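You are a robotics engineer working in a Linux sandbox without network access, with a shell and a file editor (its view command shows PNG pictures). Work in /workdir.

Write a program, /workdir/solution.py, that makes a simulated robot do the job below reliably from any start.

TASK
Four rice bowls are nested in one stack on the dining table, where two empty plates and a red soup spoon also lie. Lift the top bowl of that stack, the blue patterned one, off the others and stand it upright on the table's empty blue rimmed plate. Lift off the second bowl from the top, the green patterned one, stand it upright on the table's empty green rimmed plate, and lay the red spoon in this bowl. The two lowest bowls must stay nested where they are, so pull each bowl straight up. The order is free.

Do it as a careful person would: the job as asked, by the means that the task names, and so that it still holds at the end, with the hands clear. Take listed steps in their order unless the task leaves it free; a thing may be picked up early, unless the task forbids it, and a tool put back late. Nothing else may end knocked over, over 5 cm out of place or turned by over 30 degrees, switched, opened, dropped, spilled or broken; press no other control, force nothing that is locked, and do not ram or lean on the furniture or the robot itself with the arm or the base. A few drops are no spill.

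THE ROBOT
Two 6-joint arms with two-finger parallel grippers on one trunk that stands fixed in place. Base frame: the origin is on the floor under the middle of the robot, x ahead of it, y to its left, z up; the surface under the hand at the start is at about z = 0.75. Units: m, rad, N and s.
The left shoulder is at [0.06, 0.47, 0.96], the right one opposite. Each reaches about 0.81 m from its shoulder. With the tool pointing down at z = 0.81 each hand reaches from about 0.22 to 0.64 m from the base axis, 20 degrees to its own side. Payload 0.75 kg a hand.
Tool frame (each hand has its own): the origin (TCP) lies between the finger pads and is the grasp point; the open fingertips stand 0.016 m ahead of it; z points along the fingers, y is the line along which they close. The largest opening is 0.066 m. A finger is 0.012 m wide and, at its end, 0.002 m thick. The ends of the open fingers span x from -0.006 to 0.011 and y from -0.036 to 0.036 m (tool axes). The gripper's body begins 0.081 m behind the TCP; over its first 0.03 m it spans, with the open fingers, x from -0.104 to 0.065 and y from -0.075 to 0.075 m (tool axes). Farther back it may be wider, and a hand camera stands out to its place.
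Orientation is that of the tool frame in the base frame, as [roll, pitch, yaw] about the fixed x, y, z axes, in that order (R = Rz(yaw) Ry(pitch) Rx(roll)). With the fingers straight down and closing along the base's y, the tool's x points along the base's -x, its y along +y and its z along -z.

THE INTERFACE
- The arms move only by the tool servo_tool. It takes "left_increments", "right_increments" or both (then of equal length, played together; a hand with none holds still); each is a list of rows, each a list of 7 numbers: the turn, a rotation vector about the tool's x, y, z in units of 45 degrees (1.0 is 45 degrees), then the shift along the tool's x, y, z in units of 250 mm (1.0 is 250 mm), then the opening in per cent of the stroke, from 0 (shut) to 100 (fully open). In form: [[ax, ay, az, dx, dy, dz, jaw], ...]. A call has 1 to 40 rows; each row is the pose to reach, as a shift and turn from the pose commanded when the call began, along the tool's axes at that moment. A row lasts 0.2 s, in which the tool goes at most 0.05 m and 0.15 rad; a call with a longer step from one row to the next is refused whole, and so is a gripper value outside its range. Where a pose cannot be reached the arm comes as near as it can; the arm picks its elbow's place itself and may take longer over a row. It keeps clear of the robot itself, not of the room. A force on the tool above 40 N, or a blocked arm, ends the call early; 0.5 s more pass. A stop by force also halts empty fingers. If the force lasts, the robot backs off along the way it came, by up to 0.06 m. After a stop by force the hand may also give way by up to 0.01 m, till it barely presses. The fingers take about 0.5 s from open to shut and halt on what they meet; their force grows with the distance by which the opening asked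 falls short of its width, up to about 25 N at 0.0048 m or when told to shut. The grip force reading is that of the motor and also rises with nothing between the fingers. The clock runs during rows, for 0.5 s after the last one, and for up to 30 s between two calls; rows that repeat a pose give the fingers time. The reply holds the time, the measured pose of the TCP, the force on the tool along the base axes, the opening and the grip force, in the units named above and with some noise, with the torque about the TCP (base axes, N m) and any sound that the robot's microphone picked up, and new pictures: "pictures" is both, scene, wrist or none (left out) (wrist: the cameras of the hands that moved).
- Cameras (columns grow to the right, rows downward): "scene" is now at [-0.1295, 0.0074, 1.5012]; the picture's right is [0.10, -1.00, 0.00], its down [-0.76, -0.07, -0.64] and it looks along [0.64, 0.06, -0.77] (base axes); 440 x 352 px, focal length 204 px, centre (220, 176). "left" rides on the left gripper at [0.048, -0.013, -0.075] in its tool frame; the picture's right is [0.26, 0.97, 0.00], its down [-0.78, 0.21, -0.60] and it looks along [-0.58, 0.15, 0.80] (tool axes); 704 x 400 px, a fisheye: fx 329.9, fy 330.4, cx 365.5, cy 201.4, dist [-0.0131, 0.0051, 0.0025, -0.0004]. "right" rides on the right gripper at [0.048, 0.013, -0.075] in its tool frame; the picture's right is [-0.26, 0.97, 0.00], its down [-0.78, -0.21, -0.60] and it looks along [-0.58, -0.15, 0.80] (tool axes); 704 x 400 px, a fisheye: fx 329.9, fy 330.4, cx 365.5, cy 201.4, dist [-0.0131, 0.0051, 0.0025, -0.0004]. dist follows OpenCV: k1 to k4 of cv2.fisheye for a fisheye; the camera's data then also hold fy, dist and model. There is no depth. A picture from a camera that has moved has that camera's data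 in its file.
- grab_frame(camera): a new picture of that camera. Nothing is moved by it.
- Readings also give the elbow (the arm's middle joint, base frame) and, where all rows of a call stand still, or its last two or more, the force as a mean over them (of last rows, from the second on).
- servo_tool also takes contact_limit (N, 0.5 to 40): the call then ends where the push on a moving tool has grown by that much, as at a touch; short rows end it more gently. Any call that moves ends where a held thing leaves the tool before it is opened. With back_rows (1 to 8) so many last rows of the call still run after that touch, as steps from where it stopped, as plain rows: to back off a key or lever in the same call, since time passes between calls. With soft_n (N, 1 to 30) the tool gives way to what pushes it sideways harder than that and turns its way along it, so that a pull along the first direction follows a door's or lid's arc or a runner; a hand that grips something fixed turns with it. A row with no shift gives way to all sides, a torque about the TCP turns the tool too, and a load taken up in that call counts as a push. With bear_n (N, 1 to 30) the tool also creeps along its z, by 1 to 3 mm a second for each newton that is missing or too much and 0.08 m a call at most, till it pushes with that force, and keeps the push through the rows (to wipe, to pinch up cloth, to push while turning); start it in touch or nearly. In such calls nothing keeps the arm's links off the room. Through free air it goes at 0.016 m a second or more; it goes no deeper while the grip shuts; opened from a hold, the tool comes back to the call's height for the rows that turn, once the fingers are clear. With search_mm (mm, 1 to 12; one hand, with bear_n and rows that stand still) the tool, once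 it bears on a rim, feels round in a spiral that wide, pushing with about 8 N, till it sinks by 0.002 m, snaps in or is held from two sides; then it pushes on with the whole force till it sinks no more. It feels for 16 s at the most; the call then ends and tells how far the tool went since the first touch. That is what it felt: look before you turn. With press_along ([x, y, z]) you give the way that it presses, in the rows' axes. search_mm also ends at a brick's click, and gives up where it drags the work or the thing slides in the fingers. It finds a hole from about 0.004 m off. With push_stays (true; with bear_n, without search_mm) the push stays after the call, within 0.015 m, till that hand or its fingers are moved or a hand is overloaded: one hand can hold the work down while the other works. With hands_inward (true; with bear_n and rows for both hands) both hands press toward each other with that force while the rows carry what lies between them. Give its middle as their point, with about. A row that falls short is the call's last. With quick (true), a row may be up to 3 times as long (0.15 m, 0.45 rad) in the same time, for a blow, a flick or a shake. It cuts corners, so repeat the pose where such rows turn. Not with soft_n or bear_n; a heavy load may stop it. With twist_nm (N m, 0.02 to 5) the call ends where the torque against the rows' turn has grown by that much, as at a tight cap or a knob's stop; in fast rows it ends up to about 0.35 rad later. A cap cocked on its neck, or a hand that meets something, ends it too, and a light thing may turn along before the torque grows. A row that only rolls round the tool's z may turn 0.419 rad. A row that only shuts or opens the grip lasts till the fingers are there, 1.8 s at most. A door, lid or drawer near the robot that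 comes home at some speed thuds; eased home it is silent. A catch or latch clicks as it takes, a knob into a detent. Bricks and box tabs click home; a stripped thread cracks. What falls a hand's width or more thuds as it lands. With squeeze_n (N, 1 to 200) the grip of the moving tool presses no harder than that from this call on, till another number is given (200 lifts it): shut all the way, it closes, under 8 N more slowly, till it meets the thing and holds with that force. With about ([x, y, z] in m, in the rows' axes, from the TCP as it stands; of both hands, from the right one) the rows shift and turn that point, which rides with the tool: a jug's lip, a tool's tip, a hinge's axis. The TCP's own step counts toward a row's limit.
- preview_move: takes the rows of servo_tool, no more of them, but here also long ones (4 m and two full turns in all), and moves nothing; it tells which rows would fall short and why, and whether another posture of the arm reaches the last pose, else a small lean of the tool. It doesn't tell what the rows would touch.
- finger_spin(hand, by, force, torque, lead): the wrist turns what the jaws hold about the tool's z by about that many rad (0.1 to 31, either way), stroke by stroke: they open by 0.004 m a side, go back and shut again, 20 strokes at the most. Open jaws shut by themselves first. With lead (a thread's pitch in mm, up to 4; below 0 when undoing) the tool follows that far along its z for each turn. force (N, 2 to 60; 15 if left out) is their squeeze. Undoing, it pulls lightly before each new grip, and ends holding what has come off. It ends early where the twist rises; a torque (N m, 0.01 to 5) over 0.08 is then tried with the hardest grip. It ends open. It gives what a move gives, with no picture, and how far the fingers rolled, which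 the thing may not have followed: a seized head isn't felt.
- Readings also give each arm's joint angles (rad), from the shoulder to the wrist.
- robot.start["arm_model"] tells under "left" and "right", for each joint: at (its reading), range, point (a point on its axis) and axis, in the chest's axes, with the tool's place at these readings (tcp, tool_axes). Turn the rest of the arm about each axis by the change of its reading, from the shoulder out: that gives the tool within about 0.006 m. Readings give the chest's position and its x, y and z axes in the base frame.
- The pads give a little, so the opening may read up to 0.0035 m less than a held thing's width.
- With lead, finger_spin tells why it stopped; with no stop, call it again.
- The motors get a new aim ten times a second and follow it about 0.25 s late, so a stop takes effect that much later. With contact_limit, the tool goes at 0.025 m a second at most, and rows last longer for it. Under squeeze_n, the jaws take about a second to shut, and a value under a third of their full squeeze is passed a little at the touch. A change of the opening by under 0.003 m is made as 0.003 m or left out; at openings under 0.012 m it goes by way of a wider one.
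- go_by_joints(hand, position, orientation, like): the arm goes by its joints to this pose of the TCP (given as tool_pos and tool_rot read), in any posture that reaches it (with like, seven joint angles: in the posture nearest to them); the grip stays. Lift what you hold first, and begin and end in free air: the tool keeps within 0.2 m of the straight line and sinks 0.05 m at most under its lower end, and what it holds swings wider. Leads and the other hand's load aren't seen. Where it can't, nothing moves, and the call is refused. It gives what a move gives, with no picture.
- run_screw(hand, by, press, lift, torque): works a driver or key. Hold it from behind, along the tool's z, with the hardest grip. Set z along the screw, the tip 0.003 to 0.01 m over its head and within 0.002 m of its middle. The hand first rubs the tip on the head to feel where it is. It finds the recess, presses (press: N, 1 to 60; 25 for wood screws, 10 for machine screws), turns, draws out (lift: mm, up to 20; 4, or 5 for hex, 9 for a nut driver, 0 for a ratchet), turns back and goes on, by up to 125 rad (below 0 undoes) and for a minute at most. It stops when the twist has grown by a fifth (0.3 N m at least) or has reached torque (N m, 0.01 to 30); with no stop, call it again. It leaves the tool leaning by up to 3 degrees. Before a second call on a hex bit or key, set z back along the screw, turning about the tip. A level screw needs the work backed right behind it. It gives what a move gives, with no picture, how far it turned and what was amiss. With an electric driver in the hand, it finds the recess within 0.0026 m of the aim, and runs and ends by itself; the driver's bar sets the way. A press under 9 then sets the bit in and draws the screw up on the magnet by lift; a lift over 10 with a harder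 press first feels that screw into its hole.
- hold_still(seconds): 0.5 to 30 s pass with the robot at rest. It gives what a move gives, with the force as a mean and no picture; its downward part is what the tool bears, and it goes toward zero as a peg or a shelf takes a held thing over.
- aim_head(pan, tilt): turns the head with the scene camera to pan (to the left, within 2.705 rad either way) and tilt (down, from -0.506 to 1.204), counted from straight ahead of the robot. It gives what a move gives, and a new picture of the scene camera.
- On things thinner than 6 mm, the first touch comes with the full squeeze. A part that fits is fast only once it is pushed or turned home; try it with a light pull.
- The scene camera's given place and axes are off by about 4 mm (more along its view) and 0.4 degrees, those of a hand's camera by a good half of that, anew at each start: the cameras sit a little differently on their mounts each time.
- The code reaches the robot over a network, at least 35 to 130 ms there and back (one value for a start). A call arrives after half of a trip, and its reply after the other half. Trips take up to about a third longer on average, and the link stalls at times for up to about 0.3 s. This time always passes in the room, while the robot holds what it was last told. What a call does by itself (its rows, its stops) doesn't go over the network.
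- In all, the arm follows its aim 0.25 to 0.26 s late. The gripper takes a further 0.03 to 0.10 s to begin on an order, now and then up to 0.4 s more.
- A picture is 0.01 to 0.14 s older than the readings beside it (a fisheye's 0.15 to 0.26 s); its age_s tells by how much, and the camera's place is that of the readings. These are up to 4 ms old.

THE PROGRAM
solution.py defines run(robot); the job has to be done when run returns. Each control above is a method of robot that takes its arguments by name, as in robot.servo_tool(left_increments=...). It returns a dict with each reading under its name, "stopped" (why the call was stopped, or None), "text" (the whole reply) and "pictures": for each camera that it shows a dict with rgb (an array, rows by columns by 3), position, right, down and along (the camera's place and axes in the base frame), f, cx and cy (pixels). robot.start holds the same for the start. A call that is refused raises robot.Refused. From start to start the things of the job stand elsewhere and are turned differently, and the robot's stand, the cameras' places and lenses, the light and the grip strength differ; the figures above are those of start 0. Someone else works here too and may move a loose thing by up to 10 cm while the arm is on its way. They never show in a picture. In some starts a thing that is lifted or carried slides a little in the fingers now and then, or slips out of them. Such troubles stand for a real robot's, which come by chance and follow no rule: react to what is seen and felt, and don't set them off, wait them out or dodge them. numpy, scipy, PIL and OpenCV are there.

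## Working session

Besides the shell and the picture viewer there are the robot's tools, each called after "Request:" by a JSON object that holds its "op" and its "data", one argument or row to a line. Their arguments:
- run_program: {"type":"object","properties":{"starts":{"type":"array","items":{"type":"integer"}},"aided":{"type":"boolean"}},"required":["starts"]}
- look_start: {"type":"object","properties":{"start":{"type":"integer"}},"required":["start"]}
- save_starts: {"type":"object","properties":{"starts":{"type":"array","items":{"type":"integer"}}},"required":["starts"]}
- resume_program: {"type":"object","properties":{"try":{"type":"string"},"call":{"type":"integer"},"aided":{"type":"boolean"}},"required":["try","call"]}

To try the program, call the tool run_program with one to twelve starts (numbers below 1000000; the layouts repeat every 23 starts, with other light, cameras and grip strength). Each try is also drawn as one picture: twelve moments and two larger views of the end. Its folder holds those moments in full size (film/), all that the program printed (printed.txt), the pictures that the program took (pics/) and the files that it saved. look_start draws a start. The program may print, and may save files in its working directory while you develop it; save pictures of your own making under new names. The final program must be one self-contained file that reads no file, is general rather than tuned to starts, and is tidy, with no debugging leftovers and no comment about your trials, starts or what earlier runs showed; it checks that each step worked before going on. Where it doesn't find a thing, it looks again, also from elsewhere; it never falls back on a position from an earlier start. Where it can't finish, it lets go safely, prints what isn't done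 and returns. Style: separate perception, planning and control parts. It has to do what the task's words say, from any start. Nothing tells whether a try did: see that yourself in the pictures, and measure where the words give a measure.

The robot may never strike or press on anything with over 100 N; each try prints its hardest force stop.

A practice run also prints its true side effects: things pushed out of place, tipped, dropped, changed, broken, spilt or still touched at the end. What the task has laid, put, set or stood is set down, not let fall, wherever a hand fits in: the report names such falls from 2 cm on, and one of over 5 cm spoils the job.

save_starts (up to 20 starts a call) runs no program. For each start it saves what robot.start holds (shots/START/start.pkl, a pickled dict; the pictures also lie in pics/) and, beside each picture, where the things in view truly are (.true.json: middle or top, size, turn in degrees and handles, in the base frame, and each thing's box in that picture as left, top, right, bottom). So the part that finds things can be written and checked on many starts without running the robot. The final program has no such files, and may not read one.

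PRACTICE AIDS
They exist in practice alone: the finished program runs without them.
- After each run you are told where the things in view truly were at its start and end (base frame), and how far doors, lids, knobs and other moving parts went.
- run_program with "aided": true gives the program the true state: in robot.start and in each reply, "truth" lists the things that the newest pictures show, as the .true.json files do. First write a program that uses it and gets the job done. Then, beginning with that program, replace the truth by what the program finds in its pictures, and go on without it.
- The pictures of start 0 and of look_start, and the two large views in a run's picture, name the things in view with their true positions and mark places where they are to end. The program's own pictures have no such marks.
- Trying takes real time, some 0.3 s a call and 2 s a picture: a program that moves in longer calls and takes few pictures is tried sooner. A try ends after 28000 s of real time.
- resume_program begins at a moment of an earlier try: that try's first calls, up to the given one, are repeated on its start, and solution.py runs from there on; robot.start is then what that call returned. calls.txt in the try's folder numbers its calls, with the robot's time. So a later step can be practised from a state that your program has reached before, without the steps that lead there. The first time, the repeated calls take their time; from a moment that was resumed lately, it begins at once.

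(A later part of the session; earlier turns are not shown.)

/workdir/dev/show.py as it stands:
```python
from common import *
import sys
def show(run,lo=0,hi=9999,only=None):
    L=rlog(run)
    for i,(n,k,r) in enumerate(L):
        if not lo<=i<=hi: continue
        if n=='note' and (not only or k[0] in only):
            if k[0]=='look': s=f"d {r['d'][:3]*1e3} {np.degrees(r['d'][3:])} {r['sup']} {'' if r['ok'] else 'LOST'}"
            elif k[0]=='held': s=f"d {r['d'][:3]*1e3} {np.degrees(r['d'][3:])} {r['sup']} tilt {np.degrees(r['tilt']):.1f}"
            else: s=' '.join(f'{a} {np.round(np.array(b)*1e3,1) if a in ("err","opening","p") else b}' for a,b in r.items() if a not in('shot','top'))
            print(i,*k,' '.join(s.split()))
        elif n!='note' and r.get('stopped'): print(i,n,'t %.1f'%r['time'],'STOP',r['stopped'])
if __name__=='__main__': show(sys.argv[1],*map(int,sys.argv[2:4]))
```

Request:
{"op": "run_program", "data": {
  "starts": [35,36,38,39,40,42,43,44,48,52,58,62]
}}

```text
start 35: the program ran to its end; ended at 219 s after 150 calls; force stops 0; side effects: none; picture: runs/038_start35/film.png
truly, at the start (base frame, m): blue flower rice bowl middle [0.42, 0.01, 0.81], turned 90.0 degrees; blue rimmed side plate middle [0.499, -0.142, 0.761], turned 2.0 degrees; green flower rice bowl middle [0.42, 0.01, 0.789], turned 90.0 degrees; green rimmed side plate middle [0.415, 0.18, 0.761], turned 90.0 degrees; melamine soup spoon middle [0.596, 0.201, 0.763], turned -27.0 degrees; red blessing rice bowl middle [0.42, 0.01, 0.8], turned 90.0 degrees; brown blessing rice bowl middle [0.42, 0.01, 0.779], turned 90.0 degrees; red lacquer chopstick middle [0.47, 0.296, 0.753], turned -180.0 degrees; red lacquer chopstick middle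 [0.47, 0.31, 0.753], turned -180.0 degrees; china soup spoon middle [0.428, -0.26, 0.763], turned -180.0 degrees; gas can lock lever middle [0.607, -0.082, 0.803], slid to 0.0 (shut 0.0, open 0.025); cassette stove knob middle [0.609, -0.14, 0.79], turned to 0.0 degrees (shut 0.0, open 160.0)
truly, at the end (base frame, m): blue flower rice bowl middle [0.501, -0.151, 0.784], turned 90.0 degrees; blue rimmed side plate middle [0.499, -0.142, 0.761], turned 2.0 degrees; green flower rice bowl middle [0.414, 0.183, 0.784], turned 90.0 degrees; green rimmed side plate middle [0.415, 0.18, 0.761], turned 90.0 degrees; melamine soup spoon middle [0.434, 0.166, 0.795], turned -39.0 degrees; red blessing rice bowl middle [0.414, 0.006, 0.789], turned 90.0 degrees; brown blessing rice bowl middle [0.414, 0.006, 0.779], turned 90.0 degrees; china soup spoon middle [0.428, -0.26, 0.763], turned -180.0 degrees; red lacquer chopstick middle [0.47, 0.31, 0.753], turned -180.0 degrees; red lacquer chopstick middle [0.47, 0.296, 0.753], turned -180.0 degrees; bamboo chopstick middle [0.47, -0.49, 0.753], turned -180.0 degrees; bamboo chopstick middle [0.47, -0.504, 0.753], turned -180.0 degrees; china soup spoon middle [0.428, 0.54, 0.763], turned -180.0 degrees; green sauce dish middle [0.55, -0.29, 0.76], turned 90.0 degrees; brown sauce dish middle [0.55, 0.51, 0.76], turned 90.0 degrees; cassette stove knob middle [0.609, -0.14, 0.79], turned to 0.0 degrees (shut 0.0, open 160.0)
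truly, parts that move: gas can lock lever slides from 0 (shut) to 25 (open) mm: 0 at the start, 0 to 0 on the way, 0 at the end; cassette stove knob turns from 0 (shut) to 160 (open) degrees: 0 at the start, 0 to 0 on the way, 0 at the end
Note: from the top the bowls are blue, red, green, brown; the red one is lifted aside and then nested in the lowest one.

start 36: the program ran to its end; ended at 208 s after 142 calls; force stops 0; side effects: none; picture: runs/038_start36/film.png
truly, at the start (base frame, m): blue flower rice bowl middle [0.47, 0.06, 0.81], turned 89.0 degrees; blue rimmed side plate middle [0.465, -0.105, 0.761], turned 90.0 degrees; green flower rice bowl middle [0.47, 0.06, 0.789], turned 90.0 degrees; green rimmed side plate middle [0.465, 0.23, 0.761], turned 90.0 degrees; melamine soup spoon middle [0.609, 0.121, 0.763], turned 84.0 degrees; red blessing rice bowl middle [0.47, 0.06, 0.8], turned 90.0 degrees; brown blessing rice bowl middle [0.47, 0.06, 0.779], turned 90.0 degrees; china soup spoon middle [0.478, -0.21, 0.763], turned -180.0 degrees; red lacquer chopstick middle [0.52, 0.346, 0.753], turned -180.0 degrees; red lacquer chopstick middle [0.52, 0.36, 0.753], turned -180.0 degrees; gas can lock lever middle [0.657, -0.032, 0.803], slid to 0.0 (shut 0.0, open 0.025); cassette stove knob middle [0.659, -0.09, 0.79], turned to 0.0 degrees (shut 0.0, open 160.0); green sauce dish middle [0.6, -0.24, 0.76], turned 90.0 degrees
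truly, at the end (base frame, m): blue flower rice bowl middle [0.469, -0.108, 0.784], turned 91.0 degrees; blue rimmed side plate middle [0.465, -0.105, 0.761], turned 90.0 degrees; green flower rice bowl middle [0.463, 0.229, 0.784], turned 90.0 degrees; green rimmed side plate middle [0.465, 0.23, 0.761], turned 90.0 degrees; melamine soup spoon middle [0.482, 0.247, 0.795], turned 45.0 degrees; red blessing rice bowl middle [0.463, 0.055, 0.789], turned 91.0 degrees; brown blessing rice bowl middle [0.463, 0.055, 0.779], turned 91.0 degrees; red lacquer chopstick middle [0.52, 0.36, 0.753], turned -180.0 degrees; red lacquer chopstick middle [0.52, 0.346, 0.753], turned -180.0 degrees; bamboo chopstick middle [0.52, -0.44, 0.753], turned -180.0 degrees; bamboo chopstick middle [0.52, -0.454, 0.753], turned -180.0 degrees; china soup spoon middle [0.478, -0.21, 0.763], turned -180.0 degrees; china soup spoon middle [0.478, 0.59, 0.763], turned -180.0 degrees; green sauce dish middle [0.6, -0.24, 0.76], turned 90.0 degrees
truly, parts that move: gas can lock lever slides from 0 (shut) to 25 (open) mm: 0 at the start, 0 to 0 on the way, 0 at the end; cassette stove knob turns from 0 (shut) to 160 (open) degrees: 0 at the start, 0 to 0 on the way, 0 at the end
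Note: from the top the bowls are blue, red, green, brown; the red one is lifted aside and then nested in the lowest one.

start 38: the program ran to its end; ended at 395 s after 269 calls; force stops 0; side effects: none; picture: runs/038_start38/film.png
truly, at the start (base frame, m): blue flower rice bowl middle [0.47, 0.01, 0.81], turned 90.0 degrees; blue rimmed side plate middle [0.465, -0.155, 0.761], turned 90.0 degrees; green flower rice bowl middle [0.47, 0.01, 0.789], turned 90.0 degrees; green rimmed side plate middle [0.465, 0.18, 0.761], turned 90.0 degrees; melamine soup spoon middle [0.63, 0.219, 0.763], turned 23.0 degrees; red blessing rice bowl middle [0.47, 0.01, 0.8], turned 90.0 degrees; brown blessing rice bowl middle [0.47, 0.01, 0.779], turned 90.0 degrees; china soup spoon middle [0.478, -0.26, 0.763], turned -180.0 degrees; gas can lock lever middle [0.657, -0.082, 0.803], slid to 0.0 (shut 0.0, open 0.025); cassette stove knob middle [0.659, -0.14, 0.79], turned to 0.0 degrees (shut 0.0, open 160.0); green sauce dish middle [0.6, -0.29, 0.76], turned 90.0 degrees
truly, at the end (base frame, m): blue flower rice bowl middle [0.462, -0.169, 0.784], turned 92.0 degrees; blue rimmed side plate middle [0.465, -0.155, 0.761], turned 90.0 degrees; green flower rice bowl middle [0.453, 0.174, 0.784], turned 62.0 degrees; green rimmed side plate middle [0.465, 0.18, 0.761], turned 90.0 degrees; melamine soup spoon middle [0.478, 0.184, 0.795], turned 25.0 degrees; red blessing rice bowl middle [0.466, -0.014, 0.789], turned 8.0 degrees; brown blessing rice bowl middle [0.466, -0.014, 0.779], turned 53.0 degrees; china soup spoon middle [0.478, -0.26, 0.763], turned -180.0 degrees; red lacquer chopstick middle [0.52, 0.31, 0.753], turned -180.0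 degrees; red lacquer chopstick middle [0.52, 0.296, 0.753], turned -180.0 degrees; bamboo chopstick middle [0.52, -0.49, 0.753], turned -180.0 degrees; bamboo chopstick middle [0.52, -0.504, 0.753], turned -180.0 degrees; china soup spoon middle [0.478, 0.54, 0.763], turned -180.0 degrees; green sauce dish middle [0.6, -0.29, 0.76], turned 90.0 degrees; brown sauce dish middle [0.6, 0.51, 0.76], turned 90.0 degrees
truly, parts that move: gas can lock lever slides from 0 (shut) to 25 (open) mm: 0 at the start, 0 to 0 on the way, 0 at the end; cassette stove knob turns from 0 (shut) to 160 (open) degrees: 0 at the start, 0 to 0 on the way, 0 at the end
Trouble: the right hand lost its hold; the bowl is looked for and taken again.
Note: from the top the bowls are blue, red, green, brown; the red one is lifted aside and then nested in the lowest one.
Trouble: the right hand lost its hold; the bowl is looked for and taken again.
Spoon: the red spoon is not to be seen.

start 39: the program ran to its end; ended at 312 s after 200 calls; force stops 0; side effects: none; picture: runs/038_start39/film.png
truly, at the start (base frame, m): blue flower rice bowl middle [0.42, 0.01, 0.81], turned 90.0 degrees; blue rimmed side plate middle [0.415, -0.155, 0.761], turned 90.0 degrees; green flower rice bowl middle [0.42, 0.01, 0.789], turned 90.0 degrees; green rimmed side plate middle [0.415, 0.18, 0.761], turned 90.0 degrees; melamine soup spoon middle [0.53, 0.083, 0.763], turned -81.0 degrees; red blessing rice bowl middle [0.42, 0.01, 0.8], turned 90.0 degrees; brown blessing rice bowl middle [0.42, 0.01, 0.779], turned 90.0 degrees; china soup spoon middle [0.428, -0.26, 0.763], turned -180.0 degrees; gas can lock lever middle [0.607, -0.082, 0.803], slid to 0.0 (shut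 0.0, open 0.025); cassette stove knob middle [0.609, -0.14, 0.79], turned to 0.0 degrees (shut 0.0, open 160.0); green sauce dish middle [0.55, -0.29, 0.76], turned 90.0 degrees; red lacquer chopstick middle [0.47, 0.296, 0.753], turned -180.0 degrees; stove gas cartridge middle [0.755, -0.142, 0.855], turned -90.0 degrees; red lacquer chopstick middle [0.47, 0.31, 0.753], turned -180.0 degrees
truly, at the end (base frame, m): blue flower rice bowl middle [0.421, -0.148, 0.784], turned 89.0 degrees; blue rimmed side plate middle [0.415, -0.155, 0.761], turned 90.0 degrees; green flower rice bowl middle [0.419, 0.182, 0.784], turned 89.0 degrees; green rimmed side plate middle [0.415, 0.18, 0.761], turned 90.0 degrees; melamine soup spoon middle [0.419, 0.156, 0.795], turned -88.0 degrees; red blessing rice bowl middle [0.411, -0.004, 0.789], turned 89.0 degrees; brown blessing rice bowl middle [0.411, -0.004, 0.779], turned 89.0 degrees; china soup spoon middle [0.428, -0.26, 0.763], turned -180.0 degrees; red lacquer chopstick middle [0.47, 0.31, 0.753], turned -180.0 degrees; red lacquer chopstick middle [0.47, 0.296, 0.753], turned -180.0 degrees; bamboo chopstick middle [0.47, -0.49, 0.753], turned -180.0 degrees; bamboo chopstick middle [0.47, -0.504, 0.753], turned -180.0 degrees; china soup spoon middle [0.428, 0.54, 0.763], turned -180.0 degrees; green sauce dish middle [0.55, -0.29, 0.76], turned 90.0 degrees; brown sauce dish middle [0.55, 0.51, 0.76], turned 90.0 degrees; cassette stove knob middle [0.609, -0.14, 0.79], turned to 0.0 degrees (shut 0.0, open 160.0)
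truly, parts that move: gas can lock lever slides from 0 (shut) to 25 (open) mm: 0 at the start, 0 to 0 on the way, 0 at the end; cassette stove knob turns from 0 (shut) to 160 (open) degrees: 0 at the start, 0 to 0 on the way, 0 at the end
Trouble: the right hand lost its hold; the bowl is looked for and taken again.
Note: from the top the bowls are blue, red, green, brown; the red one is lifted aside and then nested in the lowest one.
Trouble: the right hand lost its hold; the bowl is looked for and taken again.

start 40: the program ran to its end; ended at 199 s after 140 calls; force stops 0; side effects: none; picture: runs/038_start40/film.png
truly, at the start (base frame, m): blue flower rice bowl middle [0.37, 0.01, 0.81], turned 90.0 degrees; blue rimmed side plate middle [0.365, -0.155, 0.761], turned 90.0 degrees; green flower rice bowl middle [0.37, 0.01, 0.789], turned 90.0 degrees; green rimmed side plate middle [0.365, 0.18, 0.761], turned 90.0 degrees; melamine soup spoon middle [0.497, -0.01, 0.763], turned -58.0 degrees; red blessing rice bowl middle [0.37, 0.01, 0.8], turned 90.0 degrees; brown blessing rice bowl middle [0.37, 0.01, 0.779], turned 90.0 degrees; china soup spoon middle [0.378, -0.26, 0.763], turned -180.0 degrees; gas can lock lever middle [0.557, -0.082, 0.803], slid to 0.0 (shut 0.0, open 0.025); cassette stove knob middle [0.559, -0.14, 0.79], turned to 0.0 degrees (shut 0.0, open 160.0); red lacquer chopstick middle [0.42, 0.296, 0.753], turned -180.0 degrees; red lacquer chopstick middle [0.42, 0.31, 0.753], turned -180.0 degrees; green sauce dish middle [0.5, -0.29, 0.76], turned 90.0 degrees; stove gas cartridge middle [0.705, -0.142, 0.855], turned -90.0 degrees; clay hot pot middle [0.7, 0.02, 0.89], turned 180.0 degrees
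truly, at the end (base frame, m): blue flower rice bowl middle [0.362, -0.162, 0.784], turned 90.0 degrees; blue rimmed side plate middle [0.365, -0.155, 0.761], turned 90.0 degrees; green flower rice bowl middle [0.362, 0.181, 0.784], turned 89.0 degrees; green rimmed side plate middle [0.365, 0.18, 0.761], turned 90.0 degrees; melamine soup spoon middle [0.363, 0.154, 0.795], turned -89.0 degrees; red blessing rice bowl middle [0.366, 0.008, 0.789], turned 91.0 degrees; brown blessing rice bowl middle [0.366, 0.008, 0.779], turned 91.0 degrees; china soup spoon middle [0.378, -0.26, 0.763], turned -180.0 degrees; red lacquer chopstick middle [0.42, 0.31, 0.753], turned -180.0 degrees; red lacquer chopstick middle [0.42, 0.296, 0.753], turned -180.0 degrees; bamboo chopstick middle [0.42, -0.49, 0.753], turned -180.0 degrees; bamboo chopstick middle [0.42, -0.504, 0.753], turned -180.0 degrees; green sauce dish middle [0.5, -0.29, 0.76], turned 90.0 degrees; china soup spoon middle [0.378, 0.54, 0.763], turned -180.0 degrees; brown sauce dish middle [0.5, 0.51, 0.76], turned 90.0 degrees; soy sauce cap middle [0.65, -0.52, 0.905], turned 110.0 degrees
truly, parts that move: gas can lock lever slides from 0 (shut) to 25 (open) mm: 0 at the start, 0 to 0 on the way, 0 at the end; cassette stove knob turns from 0 (shut) to 160 (open) degrees: 0 at the start, 0 to 0 on the way, 0 at the end
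Note: from the top the bowls are blue, red, green, brown; the red one is lifted aside and then nested in the lowest one.

start 42: the program ran to its end; ended at 174 s after 116 calls; force stops 0; side effects: none; picture: runs/038_start42/film.png
truly, at the start (base frame, m): blue flower rice bowl middle [0.42, 0.01, 0.81], turned 90.0 degrees; blue rimmed side plate middle [0.415, -0.155, 0.761], turned 90.0 degrees; green flower rice bowl middle [0.42, 0.01, 0.789], turned 90.0 degrees; green rimmed side plate middle [0.415, 0.18, 0.761], turned 90.0 degrees; melamine soup spoon middle [0.544, -0.008, 0.763], turned 39.0 degrees; red blessing rice bowl middle [0.42, 0.01, 0.8], turned 90.0 degrees; brown blessing rice bowl middle [0.42, 0.01, 0.779], turned 90.0 degrees; china soup spoon middle [0.428, -0.26, 0.763], turned -180.0 degrees; gas can lock lever middle [0.607, -0.082, 0.803], slid to 0.0 (shut 0.0, open 0.025); cassette stove knob middle [0.609, -0.14, 0.79], turned to 0.0 degrees (shut 0.0, open 160.0); green sauce dish middle [0.55, -0.29, 0.76], turned 90.0 degrees; red lacquer chopstick middle [0.47, 0.296, 0.753], turned -180.0 degrees; red lacquer chopstick middle [0.47, 0.31, 0.753], turned -180.0 degrees
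truly, at the end (base frame, m): blue flower rice bowl middle [0.419, -0.165, 0.784], turned 89.0 degrees; blue rimmed side plate middle [0.415, -0.155, 0.761], turned 90.0 degrees; green flower rice bowl middle [0.412, 0.18, 0.784], turned 89.0 degrees; green rimmed side plate middle [0.415, 0.18, 0.761], turned 90.0 degrees; melamine soup spoon middle [0.544, -0.008, 0.763], turned 39.0 degrees; red blessing rice bowl middle [0.416, 0.007, 0.789], turned 89.0 degrees; brown blessing rice bowl middle [0.416, 0.007, 0.779], turned 89.0 degrees; china soup spoon middle [0.428, -0.26, 0.763], turned -180.0 degrees; red lacquer chopstick middle [0.47, 0.31, 0.753], turned -180.0 degrees; red lacquer chopstick middle [0.47, 0.296, 0.753], turned -180.0 degrees; bamboo chopstick middle [0.47, -0.49, 0.753], turned -180.0 degrees; bamboo chopstick middle [0.47, -0.504, 0.753], turned -180.0 degrees; china soup spoon middle [0.428, 0.54, 0.763], turned -180.0 degrees; green sauce dish middle [0.55, -0.29, 0.76], turned 90.0 degrees; brown sauce dish middle [0.55, 0.51, 0.76], turned 90.0 degrees
truly, parts that move: gas can lock lever slides from 0 (shut) to 25 (open) mm: 0 at the start, 0 to 0 on the way, 0 at the end; cassette stove knob turns from 0 (shut) to 160 (open) degrees: 0 at the start, 0 to 0 on the way, 0 at the end
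Note: from the top the bowls are blue, red, green, brown; the red one is lifted aside and then nested in the lowest one.
Spoon: no hand reaches both the spoon and the green bowl.
Spoon: no hand reaches both the spoon and the green bowl.
Not done: the red spoon in the green bowl.

start 43: the program ran to its end; ended at 207 s after 141 calls; force stops 0; side effects: none; picture: runs/038_start43/film.png
truly, at the start (base frame, m): blue flower rice bowl middle [0.37, 0.01, 0.81], turned 89.0 degrees; blue rimmed side plate middle [0.365, -0.155, 0.761], turned 90.0 degrees; green flower rice bowl middle [0.37, 0.01, 0.789], turned 90.0 degrees; green rimmed side plate middle [0.417, 0.167, 0.761], turned -90.0 degrees; melamine soup spoon middle [0.535, 0.074, 0.763], turned 89.0 degrees; red blessing rice bowl middle [0.37, 0.01, 0.8], turned 90.0 degrees; brown blessing rice bowl middle [0.37, 0.01, 0.779], turned 90.0 degrees; red lacquer chopstick middle [0.42, 0.296, 0.753], turned -180.0 degrees; red lacquer chopstick middle [0.42, 0.31, 0.753], turned -180.0 degrees; clay hot pot middle [0.7, 0.02, 0.89], turned 180.0 degrees; china soup spoon middle [0.378, -0.26, 0.763], turned -180.0 degrees; gas can lock lever middle [0.557, -0.082, 0.803], slid to 0.0 (shut 0.0, open 0.025); brown sauce dish middle [0.5, 0.51, 0.76], turned 90.0 degrees; mandarin middle [0.666, 0.413, 0.779], turned 90.0 degrees; china soup spoon middle [0.378, 0.54, 0.763], turned -180.0 degrees; cassette stove knob middle [0.559, -0.14, 0.79], turned to 0.0 degrees (shut 0.0, open 160.0)
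truly, at the end (base frame, m): blue flower rice bowl middle [0.359, -0.162, 0.784], turned 89.0 degrees; blue rimmed side plate middle [0.365, -0.155, 0.761], turned 90.0 degrees; green flower rice bowl middle [0.415, 0.169, 0.784], turned 89.0 degrees; green rimmed side plate middle [0.417, 0.167, 0.761], turned -90.0 degrees; melamine soup spoon middle [0.434, 0.187, 0.795], turned 46.0 degrees; red blessing rice bowl middle [0.363, 0.009, 0.789], turned 89.0 degrees; brown blessing rice bowl middle [0.363, 0.009, 0.779], turned 89.0 degrees; china soup spoon middle [0.378, -0.26, 0.763], turned -180.0 degrees; red lacquer chopstick middle [0.42, 0.31, 0.753], turned -180.0 degrees; red lacquer chopstick middle [0.42, 0.296, 0.753], turned -180.0 degrees; bamboo chopstick middle [0.42, -0.49, 0.753], turned -180.0 degrees; bamboo chopstick middle [0.42, -0.504, 0.753], turned -180.0 degrees; green sauce dish middle [0.5, -0.29, 0.76], turned 90.0 degrees; china soup spoon middle [0.378, 0.54, 0.763], turned -180.0 degrees; brown sauce dish middle [0.5, 0.51, 0.76], turned 90.0 degrees; soy sauce cap middle [0.65, -0.52, 0.905], turned 110.0 degrees
truly, parts that move: gas can lock lever slides from 0 (shut) to 25 (open) mm: 0 at the start, 0 to 0 on the way, 0 at the end; cassette stove knob turns from 0 (shut) to 160 (open) degrees: 0 at the start, 0 to 0 on the way, 0 at the end
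Note: from the top the bowls are blue, red, green, brown; the red one is lifted aside and then nested in the lowest one.

start 44: the program ran to its end; ended at 311 s after 210 calls; force stops 0; side effects: none; picture: runs/038_start44/film.png
truly, at the start (base frame, m): blue flower rice bowl middle [0.42, 0.01, 0.81], turned 90.0 degrees; blue rimmed side plate middle [0.415, -0.155, 0.761], turned 90.0 degrees; green flower rice bowl middle [0.42, 0.01, 0.789], turned 90.0 degrees; green rimmed side plate middle [0.415, 0.18, 0.761], turned 90.0 degrees; melamine soup spoon middle [0.57, 0.126, 0.763], turned 81.0 degrees; red blessing rice bowl middle [0.42, 0.01, 0.8], turned 90.0 degrees; brown blessing rice bowl middle [0.42, 0.01, 0.779], turned 90.0 degrees; red lacquer chopstick middle [0.47, 0.296, 0.753], turned -180.0 degrees; red lacquer chopstick middle [0.47, 0.31, 0.753], turned -180.0 degrees; china soup spoon middle [0.428, -0.26, 0.763], turned -180.0 degrees; gas can lock lever middle [0.607, -0.082, 0.803], slid to 0.0 (shut 0.0, open 0.025); cassette stove knob middle [0.609, -0.14, 0.79], turned to 0.0 degrees (shut 0.0, open 160.0); green sauce dish middle [0.55, -0.29, 0.76], turned 90.0 degrees; china soup spoon middle [0.428, 0.54, 0.763], turned -180.0 degrees; clay hot pot middle [0.75, 0.02, 0.89], turned 180.0 degrees; brown sauce dish middle [0.55, 0.51, 0.76], turned 90.0 degrees
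truly, at the end (base frame, m): blue flower rice bowl middle [0.414, -0.157, 0.784], turned 89.0 degrees; blue rimmed side plate middle [0.415, -0.155, 0.761], turned 90.0 degrees; green flower rice bowl middle [0.414, 0.181, 0.784], turned 89.0 degrees; green rimmed side plate middle [0.415, 0.18, 0.761], turned 90.0 degrees; melamine soup spoon middle [0.432, 0.199, 0.795], turned 46.0 degrees; red blessing rice bowl middle [0.416, 0.007, 0.789], turned 91.0 degrees; brown blessing rice bowl middle [0.416, 0.007, 0.779], turned 91.0 degrees; china soup spoon middle [0.428, -0.26, 0.763], turned -180.0 degrees; red lacquer chopstick middle [0.47, 0.31, 0.753], turned -180.0 degrees; red lacquer chopstick middle [0.47, 0.296, 0.753], turned -180.0 degrees; bamboo chopstick middle [0.47, -0.49, 0.753], turned -180.0 degrees; bamboo chopstick middle [0.47, -0.504, 0.753], turned -180.0 degrees; green sauce dish middle [0.55, -0.29, 0.76], turned 90.0 degrees; china soup spoon middle [0.428, 0.54, 0.763], turned -180.0 degrees; brown sauce dish middle [0.55, 0.51, 0.76], turned 90.0 degrees
truly, parts that move: gas can lock lever slides from 0 (shut) to 25 (open) mm: 0 at the start, 0 to 0 on the way, 0 at the end; cassette stove knob turns from 0 (shut) to 160 (open) degrees: 0 at the start, 0 to 0 on the way, 0 at the end
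Note: from the top the bowls are blue, red, green, brown; the red one is lifted aside and then nested in the lowest one.
Trouble: the left hand lost its hold; the spoon is looked for again.
Trouble: the right hand lost its hold; the bowl is looked for and taken again.

start 48: the program ran to its end; ended at 199 s after 140 calls; force stops 0; side effects: none; picture: runs/038_start48/film.png
truly, at the start (base frame, m): blue flower rice bowl middle [0.42, 0.01, 0.81], turned 89.0 degrees; blue rimmed side plate middle [0.415, -0.155, 0.761], turned 90.0 degrees; green flower rice bowl middle [0.42, 0.01, 0.789], turned 90.0 degrees; green rimmed side plate middle [0.415, 0.18, 0.761], turned 90.0 degrees; melamine soup spoon middle [0.542, 0.058, 0.763], turned -87.0 degrees; red blessing rice bowl middle [0.42, 0.01, 0.8], turned 90.0 degrees; brown blessing rice bowl middle [0.42, 0.01, 0.779], turned 90.0 degrees; china soup spoon middle [0.428, -0.26, 0.763], turned -180.0 degrees; red lacquer chopstick middle [0.47, 0.296, 0.753], turned -180.0 degrees; gas can lock lever middle [0.607, -0.082, 0.803], slid to 0.0 (shut 0.0, open 0.025); red lacquer chopstick middle [0.47, 0.31, 0.753], turned -180.0 degrees; cassette stove knob middle [0.609, -0.14, 0.79], turned to 0.0 degrees (shut 0.0, open 160.0); green sauce dish middle [0.55, -0.29, 0.76], turned 90.0 degrees; clay hot pot middle [0.75, 0.02, 0.89], turned 180.0 degrees; stove gas cartridge middle [0.755, -0.142, 0.855], turned -90.0 degrees
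truly, at the end (base frame, m): blue flower rice bowl middle [0.42, -0.16, 0.784], turned 90.0 degrees; blue rimmed side plate middle [0.415, -0.155, 0.761], turned 90.0 degrees; green flower rice bowl middle [0.417, 0.183, 0.784], turned 91.0 degrees; green rimmed side plate middle [0.415, 0.18, 0.761], turned 90.0 degrees; melamine soup spoon middle [0.419, 0.157, 0.795], turned -82.0 degrees; red blessing rice bowl middle [0.418, 0.007, 0.789], turned 90.0 degrees; brown blessing rice bowl middle [0.418, 0.007, 0.779], turned 90.0 degrees; china soup spoon middle [0.428, -0.26, 0.763], turned -180.0 degrees; red lacquer chopstick middle [0.47, 0.31, 0.753], turned -180.0 degrees; red lacquer chopstick middle [0.47, 0.296, 0.753], turned -180.0 degrees; bamboo chopstick middle [0.47, -0.49, 0.753], turned -180.0 degrees; bamboo chopstick middle [0.47, -0.504, 0.753], turned -180.0 degrees; china soup spoon middle [0.428, 0.54, 0.763], turned -180.0 degrees; green sauce dish middle [0.55, -0.29, 0.76], turned 90.0 degrees; brown sauce dish middle [0.55, 0.51, 0.76], turned 90.0 degrees; soy sauce cap middle [0.7, -0.52, 0.905], turned 110.0 degrees
truly, parts that move: gas can lock lever slides from 0 (shut) to 25 (open) mm: 0 at the start, 0 to 0 on the way, 0 at the end; cassette stove knob turns from 0 (shut) to 160 (open) degrees: 0 at the start, 0 to 0 on the way, 0 at the end
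Note: from the top the bowls are blue, red, green, brown; the red one is lifted aside and then nested in the lowest one.

start 52: the program ran to its end; ended at 208 s after 141 calls; force stops 0; side effects: none; picture: runs/038_start52/film.png
truly, at the start (base frame, m): blue flower rice bowl middle [0.42, 0.06, 0.81], turned 89.0 degrees; blue rimmed side plate middle [0.415, -0.105, 0.761], turned 90.0 degrees; green flower rice bowl middle [0.42, 0.06, 0.789], turned 90.0 degrees; green rimmed side plate middle [0.415, 0.23, 0.761], turned 90.0 degrees; melamine soup spoon middle [0.553, 0.216, 0.763], turned 126.0 degrees; red blessing rice bowl middle [0.42, 0.06, 0.8], turned 90.0 degrees; brown blessing rice bowl middle [0.42, 0.06, 0.779], turned 90.0 degrees; china soup spoon middle [0.428, -0.21, 0.763], turned -180.0 degrees; gas can lock lever middle [0.607, -0.032, 0.803], slid to 0.0 (shut 0.0, open 0.025); red lacquer chopstick middle [0.47, 0.346, 0.753], turned -180.0 degrees; red lacquer chopstick middle [0.47, 0.36, 0.753], turned -180.0 degrees; cassette stove knob middle [0.609, -0.09, 0.79], turned to 0.0 degrees (shut 0.0, open 160.0); green sauce dish middle [0.55, -0.24, 0.76], turned 90.0 degrees; stove gas cartridge middle [0.755, -0.092, 0.855], turned -90.0 degrees
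truly, at the end (base frame, m): blue flower rice bowl middle [0.416, -0.112, 0.784], turned 89.0 degrees; blue rimmed side plate middle [0.415, -0.105, 0.761], turned 90.0 degrees; green flower rice bowl middle [0.412, 0.231, 0.784], turned 89.0 degrees; green rimmed side plate middle [0.415, 0.23, 0.761], turned 90.0 degrees; melamine soup spoon middle [0.431, 0.25, 0.795], turned 44.0 degrees; red blessing rice bowl middle [0.416, 0.058, 0.789], turned 88.0 degrees; brown blessing rice bowl middle [0.416, 0.058, 0.779], turned 88.0 degrees; red lacquer chopstick middle [0.47, 0.346, 0.753], turned -180.0 degrees; red lacquer chopstick middle [0.47, 0.36, 0.753], turned -180.0 degrees; bamboo chopstick middle [0.47, -0.44, 0.753], turned -180.0 degrees; bamboo chopstick middle [0.47, -0.454, 0.753], turned -180.0 degrees; china soup spoon middle [0.428, -0.21, 0.763], turned -180.0 degrees; green sauce dish middle [0.55, -0.24, 0.76], turned 90.0 degrees; china soup spoon middle [0.428, 0.59, 0.763], turned -180.0 degrees; brown sauce dish middle [0.55, 0.56, 0.76], turned 90.0 degrees; soy sauce cap middle [0.7, -0.47, 0.905], turned 110.0 degrees
truly, parts that move: gas can lock lever slides from 0 (shut) to 25 (open) mm: 0 at the start, 0 to 0 on the way, 0 at the end; cassette stove knob turns from 0 (shut) to 160 (open) degrees: 0 at the start, 0 to 0 on the way, 0 at the end
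Note: from the top the bowls are blue, red, green, brown; the red one is lifted aside and then nested in the lowest one.

start 58: the program ran to its end; ended at 332 s after 218 calls; force stops 0; side effects: none; picture: runs/038_start58/film.png
truly, at the start (base frame, m): blue flower rice bowl middle [0.42, 0.01, 0.81], turned 89.0 degrees; blue rimmed side plate middle [0.499, -0.142, 0.761], turned 2.0 degrees; green flower rice bowl middle [0.42, 0.01, 0.789], turned 90.0 degrees; green rimmed side plate middle [0.415, 0.18, 0.761], turned 90.0 degrees; melamine soup spoon middle [0.596, 0.201, 0.763], turned -27.0 degrees; red blessing rice bowl middle [0.42, 0.01, 0.8], turned 90.0 degrees; brown blessing rice bowl middle [0.42, 0.01, 0.779], turned 90.0 degrees; red lacquer chopstick middle [0.47, 0.296, 0.753], turned -180.0 degrees; red lacquer chopstick middle [0.47, 0.31, 0.753], turned -180.0 degrees; china soup spoon middle [0.428, -0.26, 0.763], turned -180.0 degrees; gas can lock lever middle [0.607, -0.082, 0.803], slid to 0.0 (shut 0.0, open 0.025); clay hot pot middle [0.75, 0.02, 0.89], turned 180.0 degrees; cassette stove knob middle [0.609, -0.14, 0.79], turned to 0.0 degrees (shut 0.0, open 160.0); china soup spoon middle [0.428, 0.54, 0.763], turned -180.0 degrees; brown sauce dish middle [0.55, 0.51, 0.76], turned 90.0 degrees
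truly, at the end (base frame, m): blue flower rice bowl middle [0.496, -0.146, 0.784], turned 152.0 degrees; blue rimmed side plate middle [0.499, -0.142, 0.761], turned 2.0 degrees; green flower rice bowl middle [0.414, 0.179, 0.784], turned 89.0 degrees; green rimmed side plate middle [0.415, 0.18, 0.761], turned 90.0 degrees; melamine soup spoon middle [0.434, 0.163, 0.795], turned -40.0 degrees; red blessing rice bowl middle [0.414, 0.006, 0.789], turned 89.0 degrees; brown blessing rice bowl middle [0.414, 0.006, 0.779], turned 89.0 degrees; china soup spoon middle [0.428, -0.26, 0.763], turned -180.0 degrees; red lacquer chopstick middle [0.47, 0.31, 0.753], turned -180.0 degrees; red lacquer chopstick middle [0.47, 0.296, 0.753], turned -180.0 degrees; bamboo chopstick middle [0.47, -0.49, 0.753], turned -180.0 degrees; bamboo chopstick middle [0.47, -0.504, 0.753], turned -180.0 degrees; china soup spoon middle [0.428, 0.54, 0.763], turned -180.0 degrees; green sauce dish middle [0.55, -0.29, 0.76], turned 90.0 degrees; brown sauce dish middle [0.55, 0.51, 0.76], turned 90.0 degrees; cassette stove knob middle [0.609, -0.14, 0.79], turned to 0.0 degrees (shut 0.0, open 160.0)
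truly, parts that move: gas can lock lever slides from 0 (shut) to 25 (open) mm: 0 at the start, 0 to 0 on the way, 0 at the end; cassette stove knob turns from 0 (shut) to 160 (open) degrees: 0 at the start, 0 to 0 on the way, 0 at the end
Trouble: the right hand lost its hold; the bowl is looked for and taken again.
Note: from the top the bowls are blue, red, green, brown; the red one is lifted aside and then nested in the lowest one.

start 62: the program ran to its end; ended at 207 s after 151 calls; force stops 0; side effects: none; picture: runs/038_start62/film.png
truly, at the start (base frame, m): blue flower rice bowl middle [0.42, 0.01, 0.81], turned 90.0 degrees; blue rimmed side plate middle [0.415, -0.155, 0.761], turned 90.0 degrees; green flower rice bowl middle [0.42, 0.01, 0.789], turned 90.0 degrees; green rimmed side plate middle [0.415, 0.18, 0.761], turned 90.0 degrees; melamine soup spoon middle [0.53, 0.082, 0.763], turned -81.0 degrees; red blessing rice bowl middle [0.42, 0.01, 0.8], turned 90.0 degrees; brown blessing rice bowl middle [0.42, 0.01, 0.779], turned 90.0 degrees; red lacquer chopstick middle [0.47, 0.296, 0.753], turned -180.0 degrees; red lacquer chopstick middle [0.47, 0.31, 0.753], turned -180.0 degrees; china soup spoon middle [0.428, -0.26, 0.763], turned -180.0 degrees; gas can lock lever middle [0.607, -0.082, 0.803], slid to 0.0 (shut 0.0, open 0.025); cassette stove knob middle [0.609, -0.14, 0.79], turned to 0.0 degrees (shut 0.0, open 160.0); green sauce dish middle [0.55, -0.29, 0.76], turned 90.0 degrees
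truly, at the end (base frame, m): blue flower rice bowl middle [0.413, -0.163, 0.784], turned 90.0 degrees; blue rimmed side plate middle [0.415, -0.155, 0.761], turned 90.0 degrees; green flower rice bowl middle [0.414, 0.18, 0.784], turned 89.0 degrees; green rimmed side plate middle [0.415, 0.18, 0.761], turned 90.0 degrees; melamine soup spoon middle [0.417, 0.154, 0.795], turned -82.0 degrees; red blessing rice bowl middle [0.415, 0.005, 0.789], turned 90.0 degrees; brown blessing rice bowl middle [0.415, 0.005, 0.779], turned 90.0 degrees; china soup spoon middle [0.428, -0.26, 0.763], turned -180.0 degrees; red lacquer chopstick middle [0.47, 0.31, 0.753], turned -180.0 degrees; red lacquer chopstick middle [0.47, 0.296, 0.753], turned -180.0 degrees; bamboo chopstick middle [0.47, -0.49, 0.753], turned -180.0 degrees; bamboo chopstick middle [0.47, -0.504, 0.753], turned -180.0 degrees; china soup spoon middle [0.428, 0.54, 0.763], turned -180.0 degrees; green sauce dish middle [0.55, -0.29, 0.76], turned 90.0 degrees; brown sauce dish middle [0.55, 0.51, 0.76], turned 90.0 degrees
truly, parts that move: gas can lock lever slides from 0 (shut) to 25 (open) mm: 0 at the start, 0 to 0 on the way, 0 at the end; cassette stove knob turns from 0 (shut) to 160 (open) degrees: 0 at the start, 0 to 0 on the way, 0 at the end
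Note: from the top the bowls are blue, red, green, brown; the red one is lifted aside and then nested in the lowest one.
```

```bash
cd /workdir/dev; python3 show.py 038_42 | grep -E "stove|spoon|plan|bands" | cut -c1-200; echo; python3 show.py 038_38 | grep -vE "^[0-9]+ look" | cut -c1-170
```

```text
4 stove sup (94, 98) p [619.9 -10.3 750. ]
20 bands ['blue', 'red', 'green', 'brown'] 
91 spoon q [('S', 93, 96), ('O', 83, 96)] kind S p [546.1 6.8 750. ] yaw 40 err [-0.1 0. 0. ]
133 spoon q [('S', 80, 80), ('O', 44, 81)] kind S p [547.7 2.3 750. ] yaw 39 err [-0. -0.1 -0. ]

4 stove sup (91, 98) p [669.5 -26.7 750. ]
8 plate green 
14 plate blue 
20 bands ['blue', 'red', 'green', 'brown'] 
35 pinch err [ 0.5 -0.2 -0.3]
38 shut err [ 0.5 0.4 -1. ] opening 2.9
40 carry yaw 0
41 servo_tool t 40.6 STOP stopped in row 4 (right hand): the held thing left the tool; the commanded pose is now the measured one
48 survey left d [ 0. 0. 0. 0. -0. 0.] sup [(0, 0), (123, 149)]
52 survey left d [ 0. -0. -0. -0. 0. -0.] sup [(72, 72), (80, 96)]
56 survey left d [ 0. 0. 0. -0. 0. -0.] sup [(126, 127), (153, 161)]
60 survey right d [ 0. 0. -0. 0. -0. 0.] sup [(125, 130), (162, 162)]
63 survey right d [ 0. -0. -0. 0. 0. 0.] sup [(28, 31), (164, 164)]
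66 survey right d [-0. 0. 0. -0. -0. 0.] sup [(120, 140), (107, 109)]
67 rims near [ 0.5 -0.1 0.8] rims [(np.float32(0.60219526), array([0.5, 0. , 0.8]), array([[ 1., 0., 0.], [ 0., 1., -0.], [-0., 0., 1.]])), (np.float32(0.5914851), array(
68 fallen p [464.5 0.9 840.7] tilt 1 nested True
82 pinch err [ 0.5 -0.2 0.3]
85 shut err [ 0.5 1.1 -0.9] opening 2.6
87 carry yaw 0
93 set err [0.3 0. 2. ]
101 rests sup (80, 80) err [-1. -2.1 41.7]
115 pinch err [-1. 0.5 0.8]
118 shut err [-0.8 1.4 0.6] opening 2.6
120 carry yaw 0
121 servo_tool t 125.4 STOP stopped in row 6 (right hand): the held thing left the tool; the commanded pose is now the measured one
128 survey left d [ 0. 0. 0. 0. -0. -0.] sup [(0, 0), (56, 91)]
132 survey left d [ 0. 0. -0. -0. 0. 0.] sup [(78, 78), (37, 56)]
136 survey left d [ 0. 0. 0. -0. 0. -0.] sup [(123, 124), (117, 117)]
140 survey right d [ 0. 0. -0. 0. 0. 0.] sup [(130, 131), (119, 119)]
143 survey right d [-0. 0. -0. 0. 0. 0.] sup [(42, 42), (129, 129)]
146 survey right d [-0. 0. 0. -0. -0. 0.] sup [(131, 151), (109, 111)]
147 rims near [ 0.5 -0.1 0.8] rims [(np.float32(0.59647703), array([ 0.5, -0.2, 0.8]), array([[ 1., -0., 0.], [-0., 1., 0.], [-0., -0., 1.]])), (np.float32(0.3054659), ar
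148 fallen p [464.2 3.4 834.7] tilt 49 nested False
152 survey left d [-0. 0. -0. 0. 0. -0.] sup [(47, 47), (52, 57), (32, 32)]
155 survey left d [ 0. -0. 0. 0. -0. 0.] sup [(30, 30), (52, 55), (30, 30)]
160 loose shut arm left err [-2.4 -1.8 -1. ] opening 4.8 off 0
163 carry yaw -70
169 set err [ 0.3 -0.8 2.1]
189 pinch err [-0.2 -0.2 1. ]
192 shut err [-0.8 2.2 1. ] opening 4.5
208 pinch err [-0.8 1.5 -0.6]
211 shut err [-1.1 2.7 -0.7] opening 3.2
213 carry yaw 0
219 set err [0.5 1.8 0. ]
227 rests sup (88, 92) err [0. 0. 0.]
230 spoon q [('S', 55, 64), ('O', 50, 68), ('S', 61, 96), ('O', 47, 79), ('O', 28, 96), ('S', 40, 96)] kind None p 0.0 yaw 0 err [0. 0. 0.]
234 spoon q [('S', 33, 96)] kind None p 0.0 yaw 0 err [0. 0. 0.]
239 spoon q [('O', 14, 83), ('S', 50, 96), ('O', 42, 96)] kind None p 0.0 yaw 0 err [0. 0. 0.]
254 pinch err [-1. -0.2 1.2]
257 shut err [-0.1 -0.2 0.6] opening 4.8
273 pinch err [-0.5 0.7 0.6]
276 shut err [-0.7 0.1 -0.8] opening 4.5
292 pinch err [0.9 0.5 0.6]
295 shut err [2.9 0.3 1.2] opening 2.6
297 carry yaw 0
303 set err [ 3.2 -0.5 1.5]
311 rests sup (62, 62) err [-7.9 -8. 41.7]
315 red area area 0
318 spoon q [('S', 95, 96), ('O', 75, 96)] kind S p [627.1 231.9 750. ] yaw 26 err [-0. 0. 0.1]
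319 plan left cost 0.28
323 spoon q [('S', 63, 70), ('O', 64, 70)] kind S p [624.3 220.4 750. ] yaw 27 err [-1.1 -0.5 -3.4]
327 spoon q [('S', 61, 75), ('O', 56, 77)] kind S p [625.7 221.6 750. ] yaw 26 err [0.7 1.1 1.4]
331 spoon q [('S', 77, 79), ('O', 58, 79)] kind S p [627.7 223.5 750. ] yaw 27 err [-0.2 1. -0. ]
334 spoon at err [ 0.3 -0.4 0.2]
337 spoon shut err [-0.7 -1.1 0.7] opening 10.9
341 in hand False q (array([0., 0., 0.]), 2993, array([0., 0., 0.]), 2993)
345 in hand False q (array([0., 0., 0.]), 1492, array([0., 0., 0.]), 1492)
349 in hand False q (array([0., 0., 0.]), 1401, array([0., 0., 0.]), 1401)
354 lay err [1.4 0.8 1.2]
362 red area area 1516
378 pinch err [-2.5 -0.7 -1.3]
381 shut err [-0.3 1.7 -0.5] opening 2.6
383 carry yaw 0
389 set err [-0.2 4.1 6.1]
397 rests sup (150, 152) err [0. 0. 0.]
401 rests sup (84, 84) err [ 0.3 -13.2 41.7]
```

```bash
cd /workdir/dev; python3 show.py 038_42 | grep -E "look" | tail -22 | cut -c1-220; python3 show.py 033_19 | grep -E "stove|spoon|plan" | cut -c1-200; python3 show.py 036_* 2>/dev/null | head -0
```

```text
57 look right d [ 3.6 -0.9 -0.8] [-0.2 -0.1 -0.1] [(119, 133), (80, 80), (41, 41), (11, 11)]
60 look right d [-0.6 1.1 1.5] [-0.1 -0.2 -0.1] [(100, 100), (100, 100), (37, 37), (28, 30)]
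63 look right d [-0.3 -0.3 0.5] [-0.1 -0.2 0. ] [(92, 92), (92, 92), (33, 33), (14, 14)]
66 look right d [ 0.2 -0.3 0. ] [-0.1 -0.1 -0. ] [(89, 89), (89, 89), (31, 31), (21, 21)]
77 look right d [-1.2 0.3 1.6] [ 0.1 -0. 0.2] [(14, 14), (41, 41), (0, 0), (0, 0)]
87 look right d [-1.3 4.2 -3.6] [0.5 0.2 0.2] [(47, 47), (79, 80), (0, 0), (95, 96)]
90 look right d [ 0.1 0.3 -0.3] [ 0.1 0. -0. ] [(47, 47), (79, 79), (0, 2), (96, 96)]
96 look left d [-0.1 1.5 -7.3] [-1. -0.3 1.4] [(103, 123), (33, 33), (86, 87), (33, 35)]
99 look left d [-1.1 0.3 -0.7] [-0. -0.3 0. ] [(93, 94), (29, 29), (74, 74), (36, 48)]
102 look left d [ 0. -0.4 -0.1] [ 0. 0.1 -0. ] [(87, 89), (25, 25), (54, 70), (35, 38)]
105 look left d [-0.1 0.2 -0.6] [-0.1 -0.1 -0. ] [(66, 66), (23, 23), (75, 87), (21, 30)]
115 look left d [0.9 0.4 2.2] [-0.1 -0.3 -0.1] [(40, 41), (0, 0), (31, 33), (0, 0)]
125 look left d [-0.3 -3.2 1.5] [ 0.2 -0.3 -0.6] [(55, 58), (10, 11), (89, 91), (0, 0), (77, 77)]
129 look left d [ 0.3 -0.4 -0. ] [-0. -0.1 0.1] [(47, 47), (0, 0), (96, 97), (0, 0), (66, 66)]
132 look left d [-0. -0.1 0. ] [ 0. -0. 0.] [(47, 47), (0, 0), (98, 98), (0, 0), (66, 66)]
138 look right d [ 1.7 -3.6 -0.5] [-0.2 0. -0.5] [(23, 25), (43, 43), (0, 0), (62, 64), (0, 0)]
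141 look right d [-0.3 -0.7 1.2] [ 0. -0.1 0. ] [(33, 33), (39, 41), (0, 0), (60, 61), (0, 0)]
144 look right d [-0.2 -0.5 0.1] [-0. -0.1 0. ] [(31, 32), (32, 34), (0, 0), (60, 62), (0, 0)]
147 look right d [-0.1 -0.1 0.1] [-0. -0. 0.] [(25, 26), (29, 32), (0, 0), (59, 62), (0, 0)]
157 look right d [ 2.1 2.2 -0.2] [ 0.3 -0. 0.2] [(34, 34), (76, 76), (0, 0), (18, 18), (11, 11)]
168 look right d [-0.3 3.5 -1.4] [ 0.1 -0.2 0.2] [(120, 122), (58, 58), (37, 40), (50, 68), (47, 51)]
172 look right d [-3.7 -1.5 -1.1] [-0.3 0.4 0.1] [(59, 62), (67, 77), (0, 0), (83, 83), (0, 0)]
4 stove sup (80, 98) p [606.1 -25. 750. ]
101 spoon q [('S', 72, 92), ('O', 72, 96)] kind S p [540.9 -3.1 750. ] yaw 39 err [-0.1 -0. 0. ]
102 plan right cost 1.52
106 spoon q [('S', 69, 77), ('O', 68, 79)] kind S p [537.5 -2.4 750. ] yaw 40 err [-0.1 -0.2 -0.2]
110 spoon q [('S', 71, 79), ('O', 64, 81)] kind S p [537.4 -1.5 750. ] yaw 40 err [-0.2 -0.2 -0.1]
114 spoon q [('S', 17, 25)] kind None p 0.0 yaw 0 err [0. 0. 0.]
118 spoon q [('S', 48, 48), ('O', 42, 62), ('S', 27, 77), ('O', 15, 62), ('S', 17, 72), ('O', 30, 80), ('S', 38, 96), ('O', 52, 96)] kind None p 0.0 yaw 0 err [0. 0. 0.]
123 spoon q [('S', 70, 70), ('O', 65, 70)] kind S p [510.8 79.3 750. ] yaw 39 err [0.1 0.1 0.1]
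124 plan left cost 0.49
129 spoon q [('S', 70, 70), ('O', 64, 72)] kind S p [513.4 71.7 750. ] yaw 39 err [-0.6 -0.3 -0.5]
133 spoon q [('S', 69, 74), ('O', 65, 78)] kind S p [515.9 72.8 750. ] yaw 39 err [0.6 0.1 0.8]
137 spoon q [('S', 67, 74), ('O', 61, 79)] kind S p [516.9 70.8 750. ] yaw 39 err [-0.4 -0.8 0.7]
141 spoon at err [-1.8 -2. -2.5]
144 spoon shut err [-1. -1.5 -1.2] opening 10.3
```

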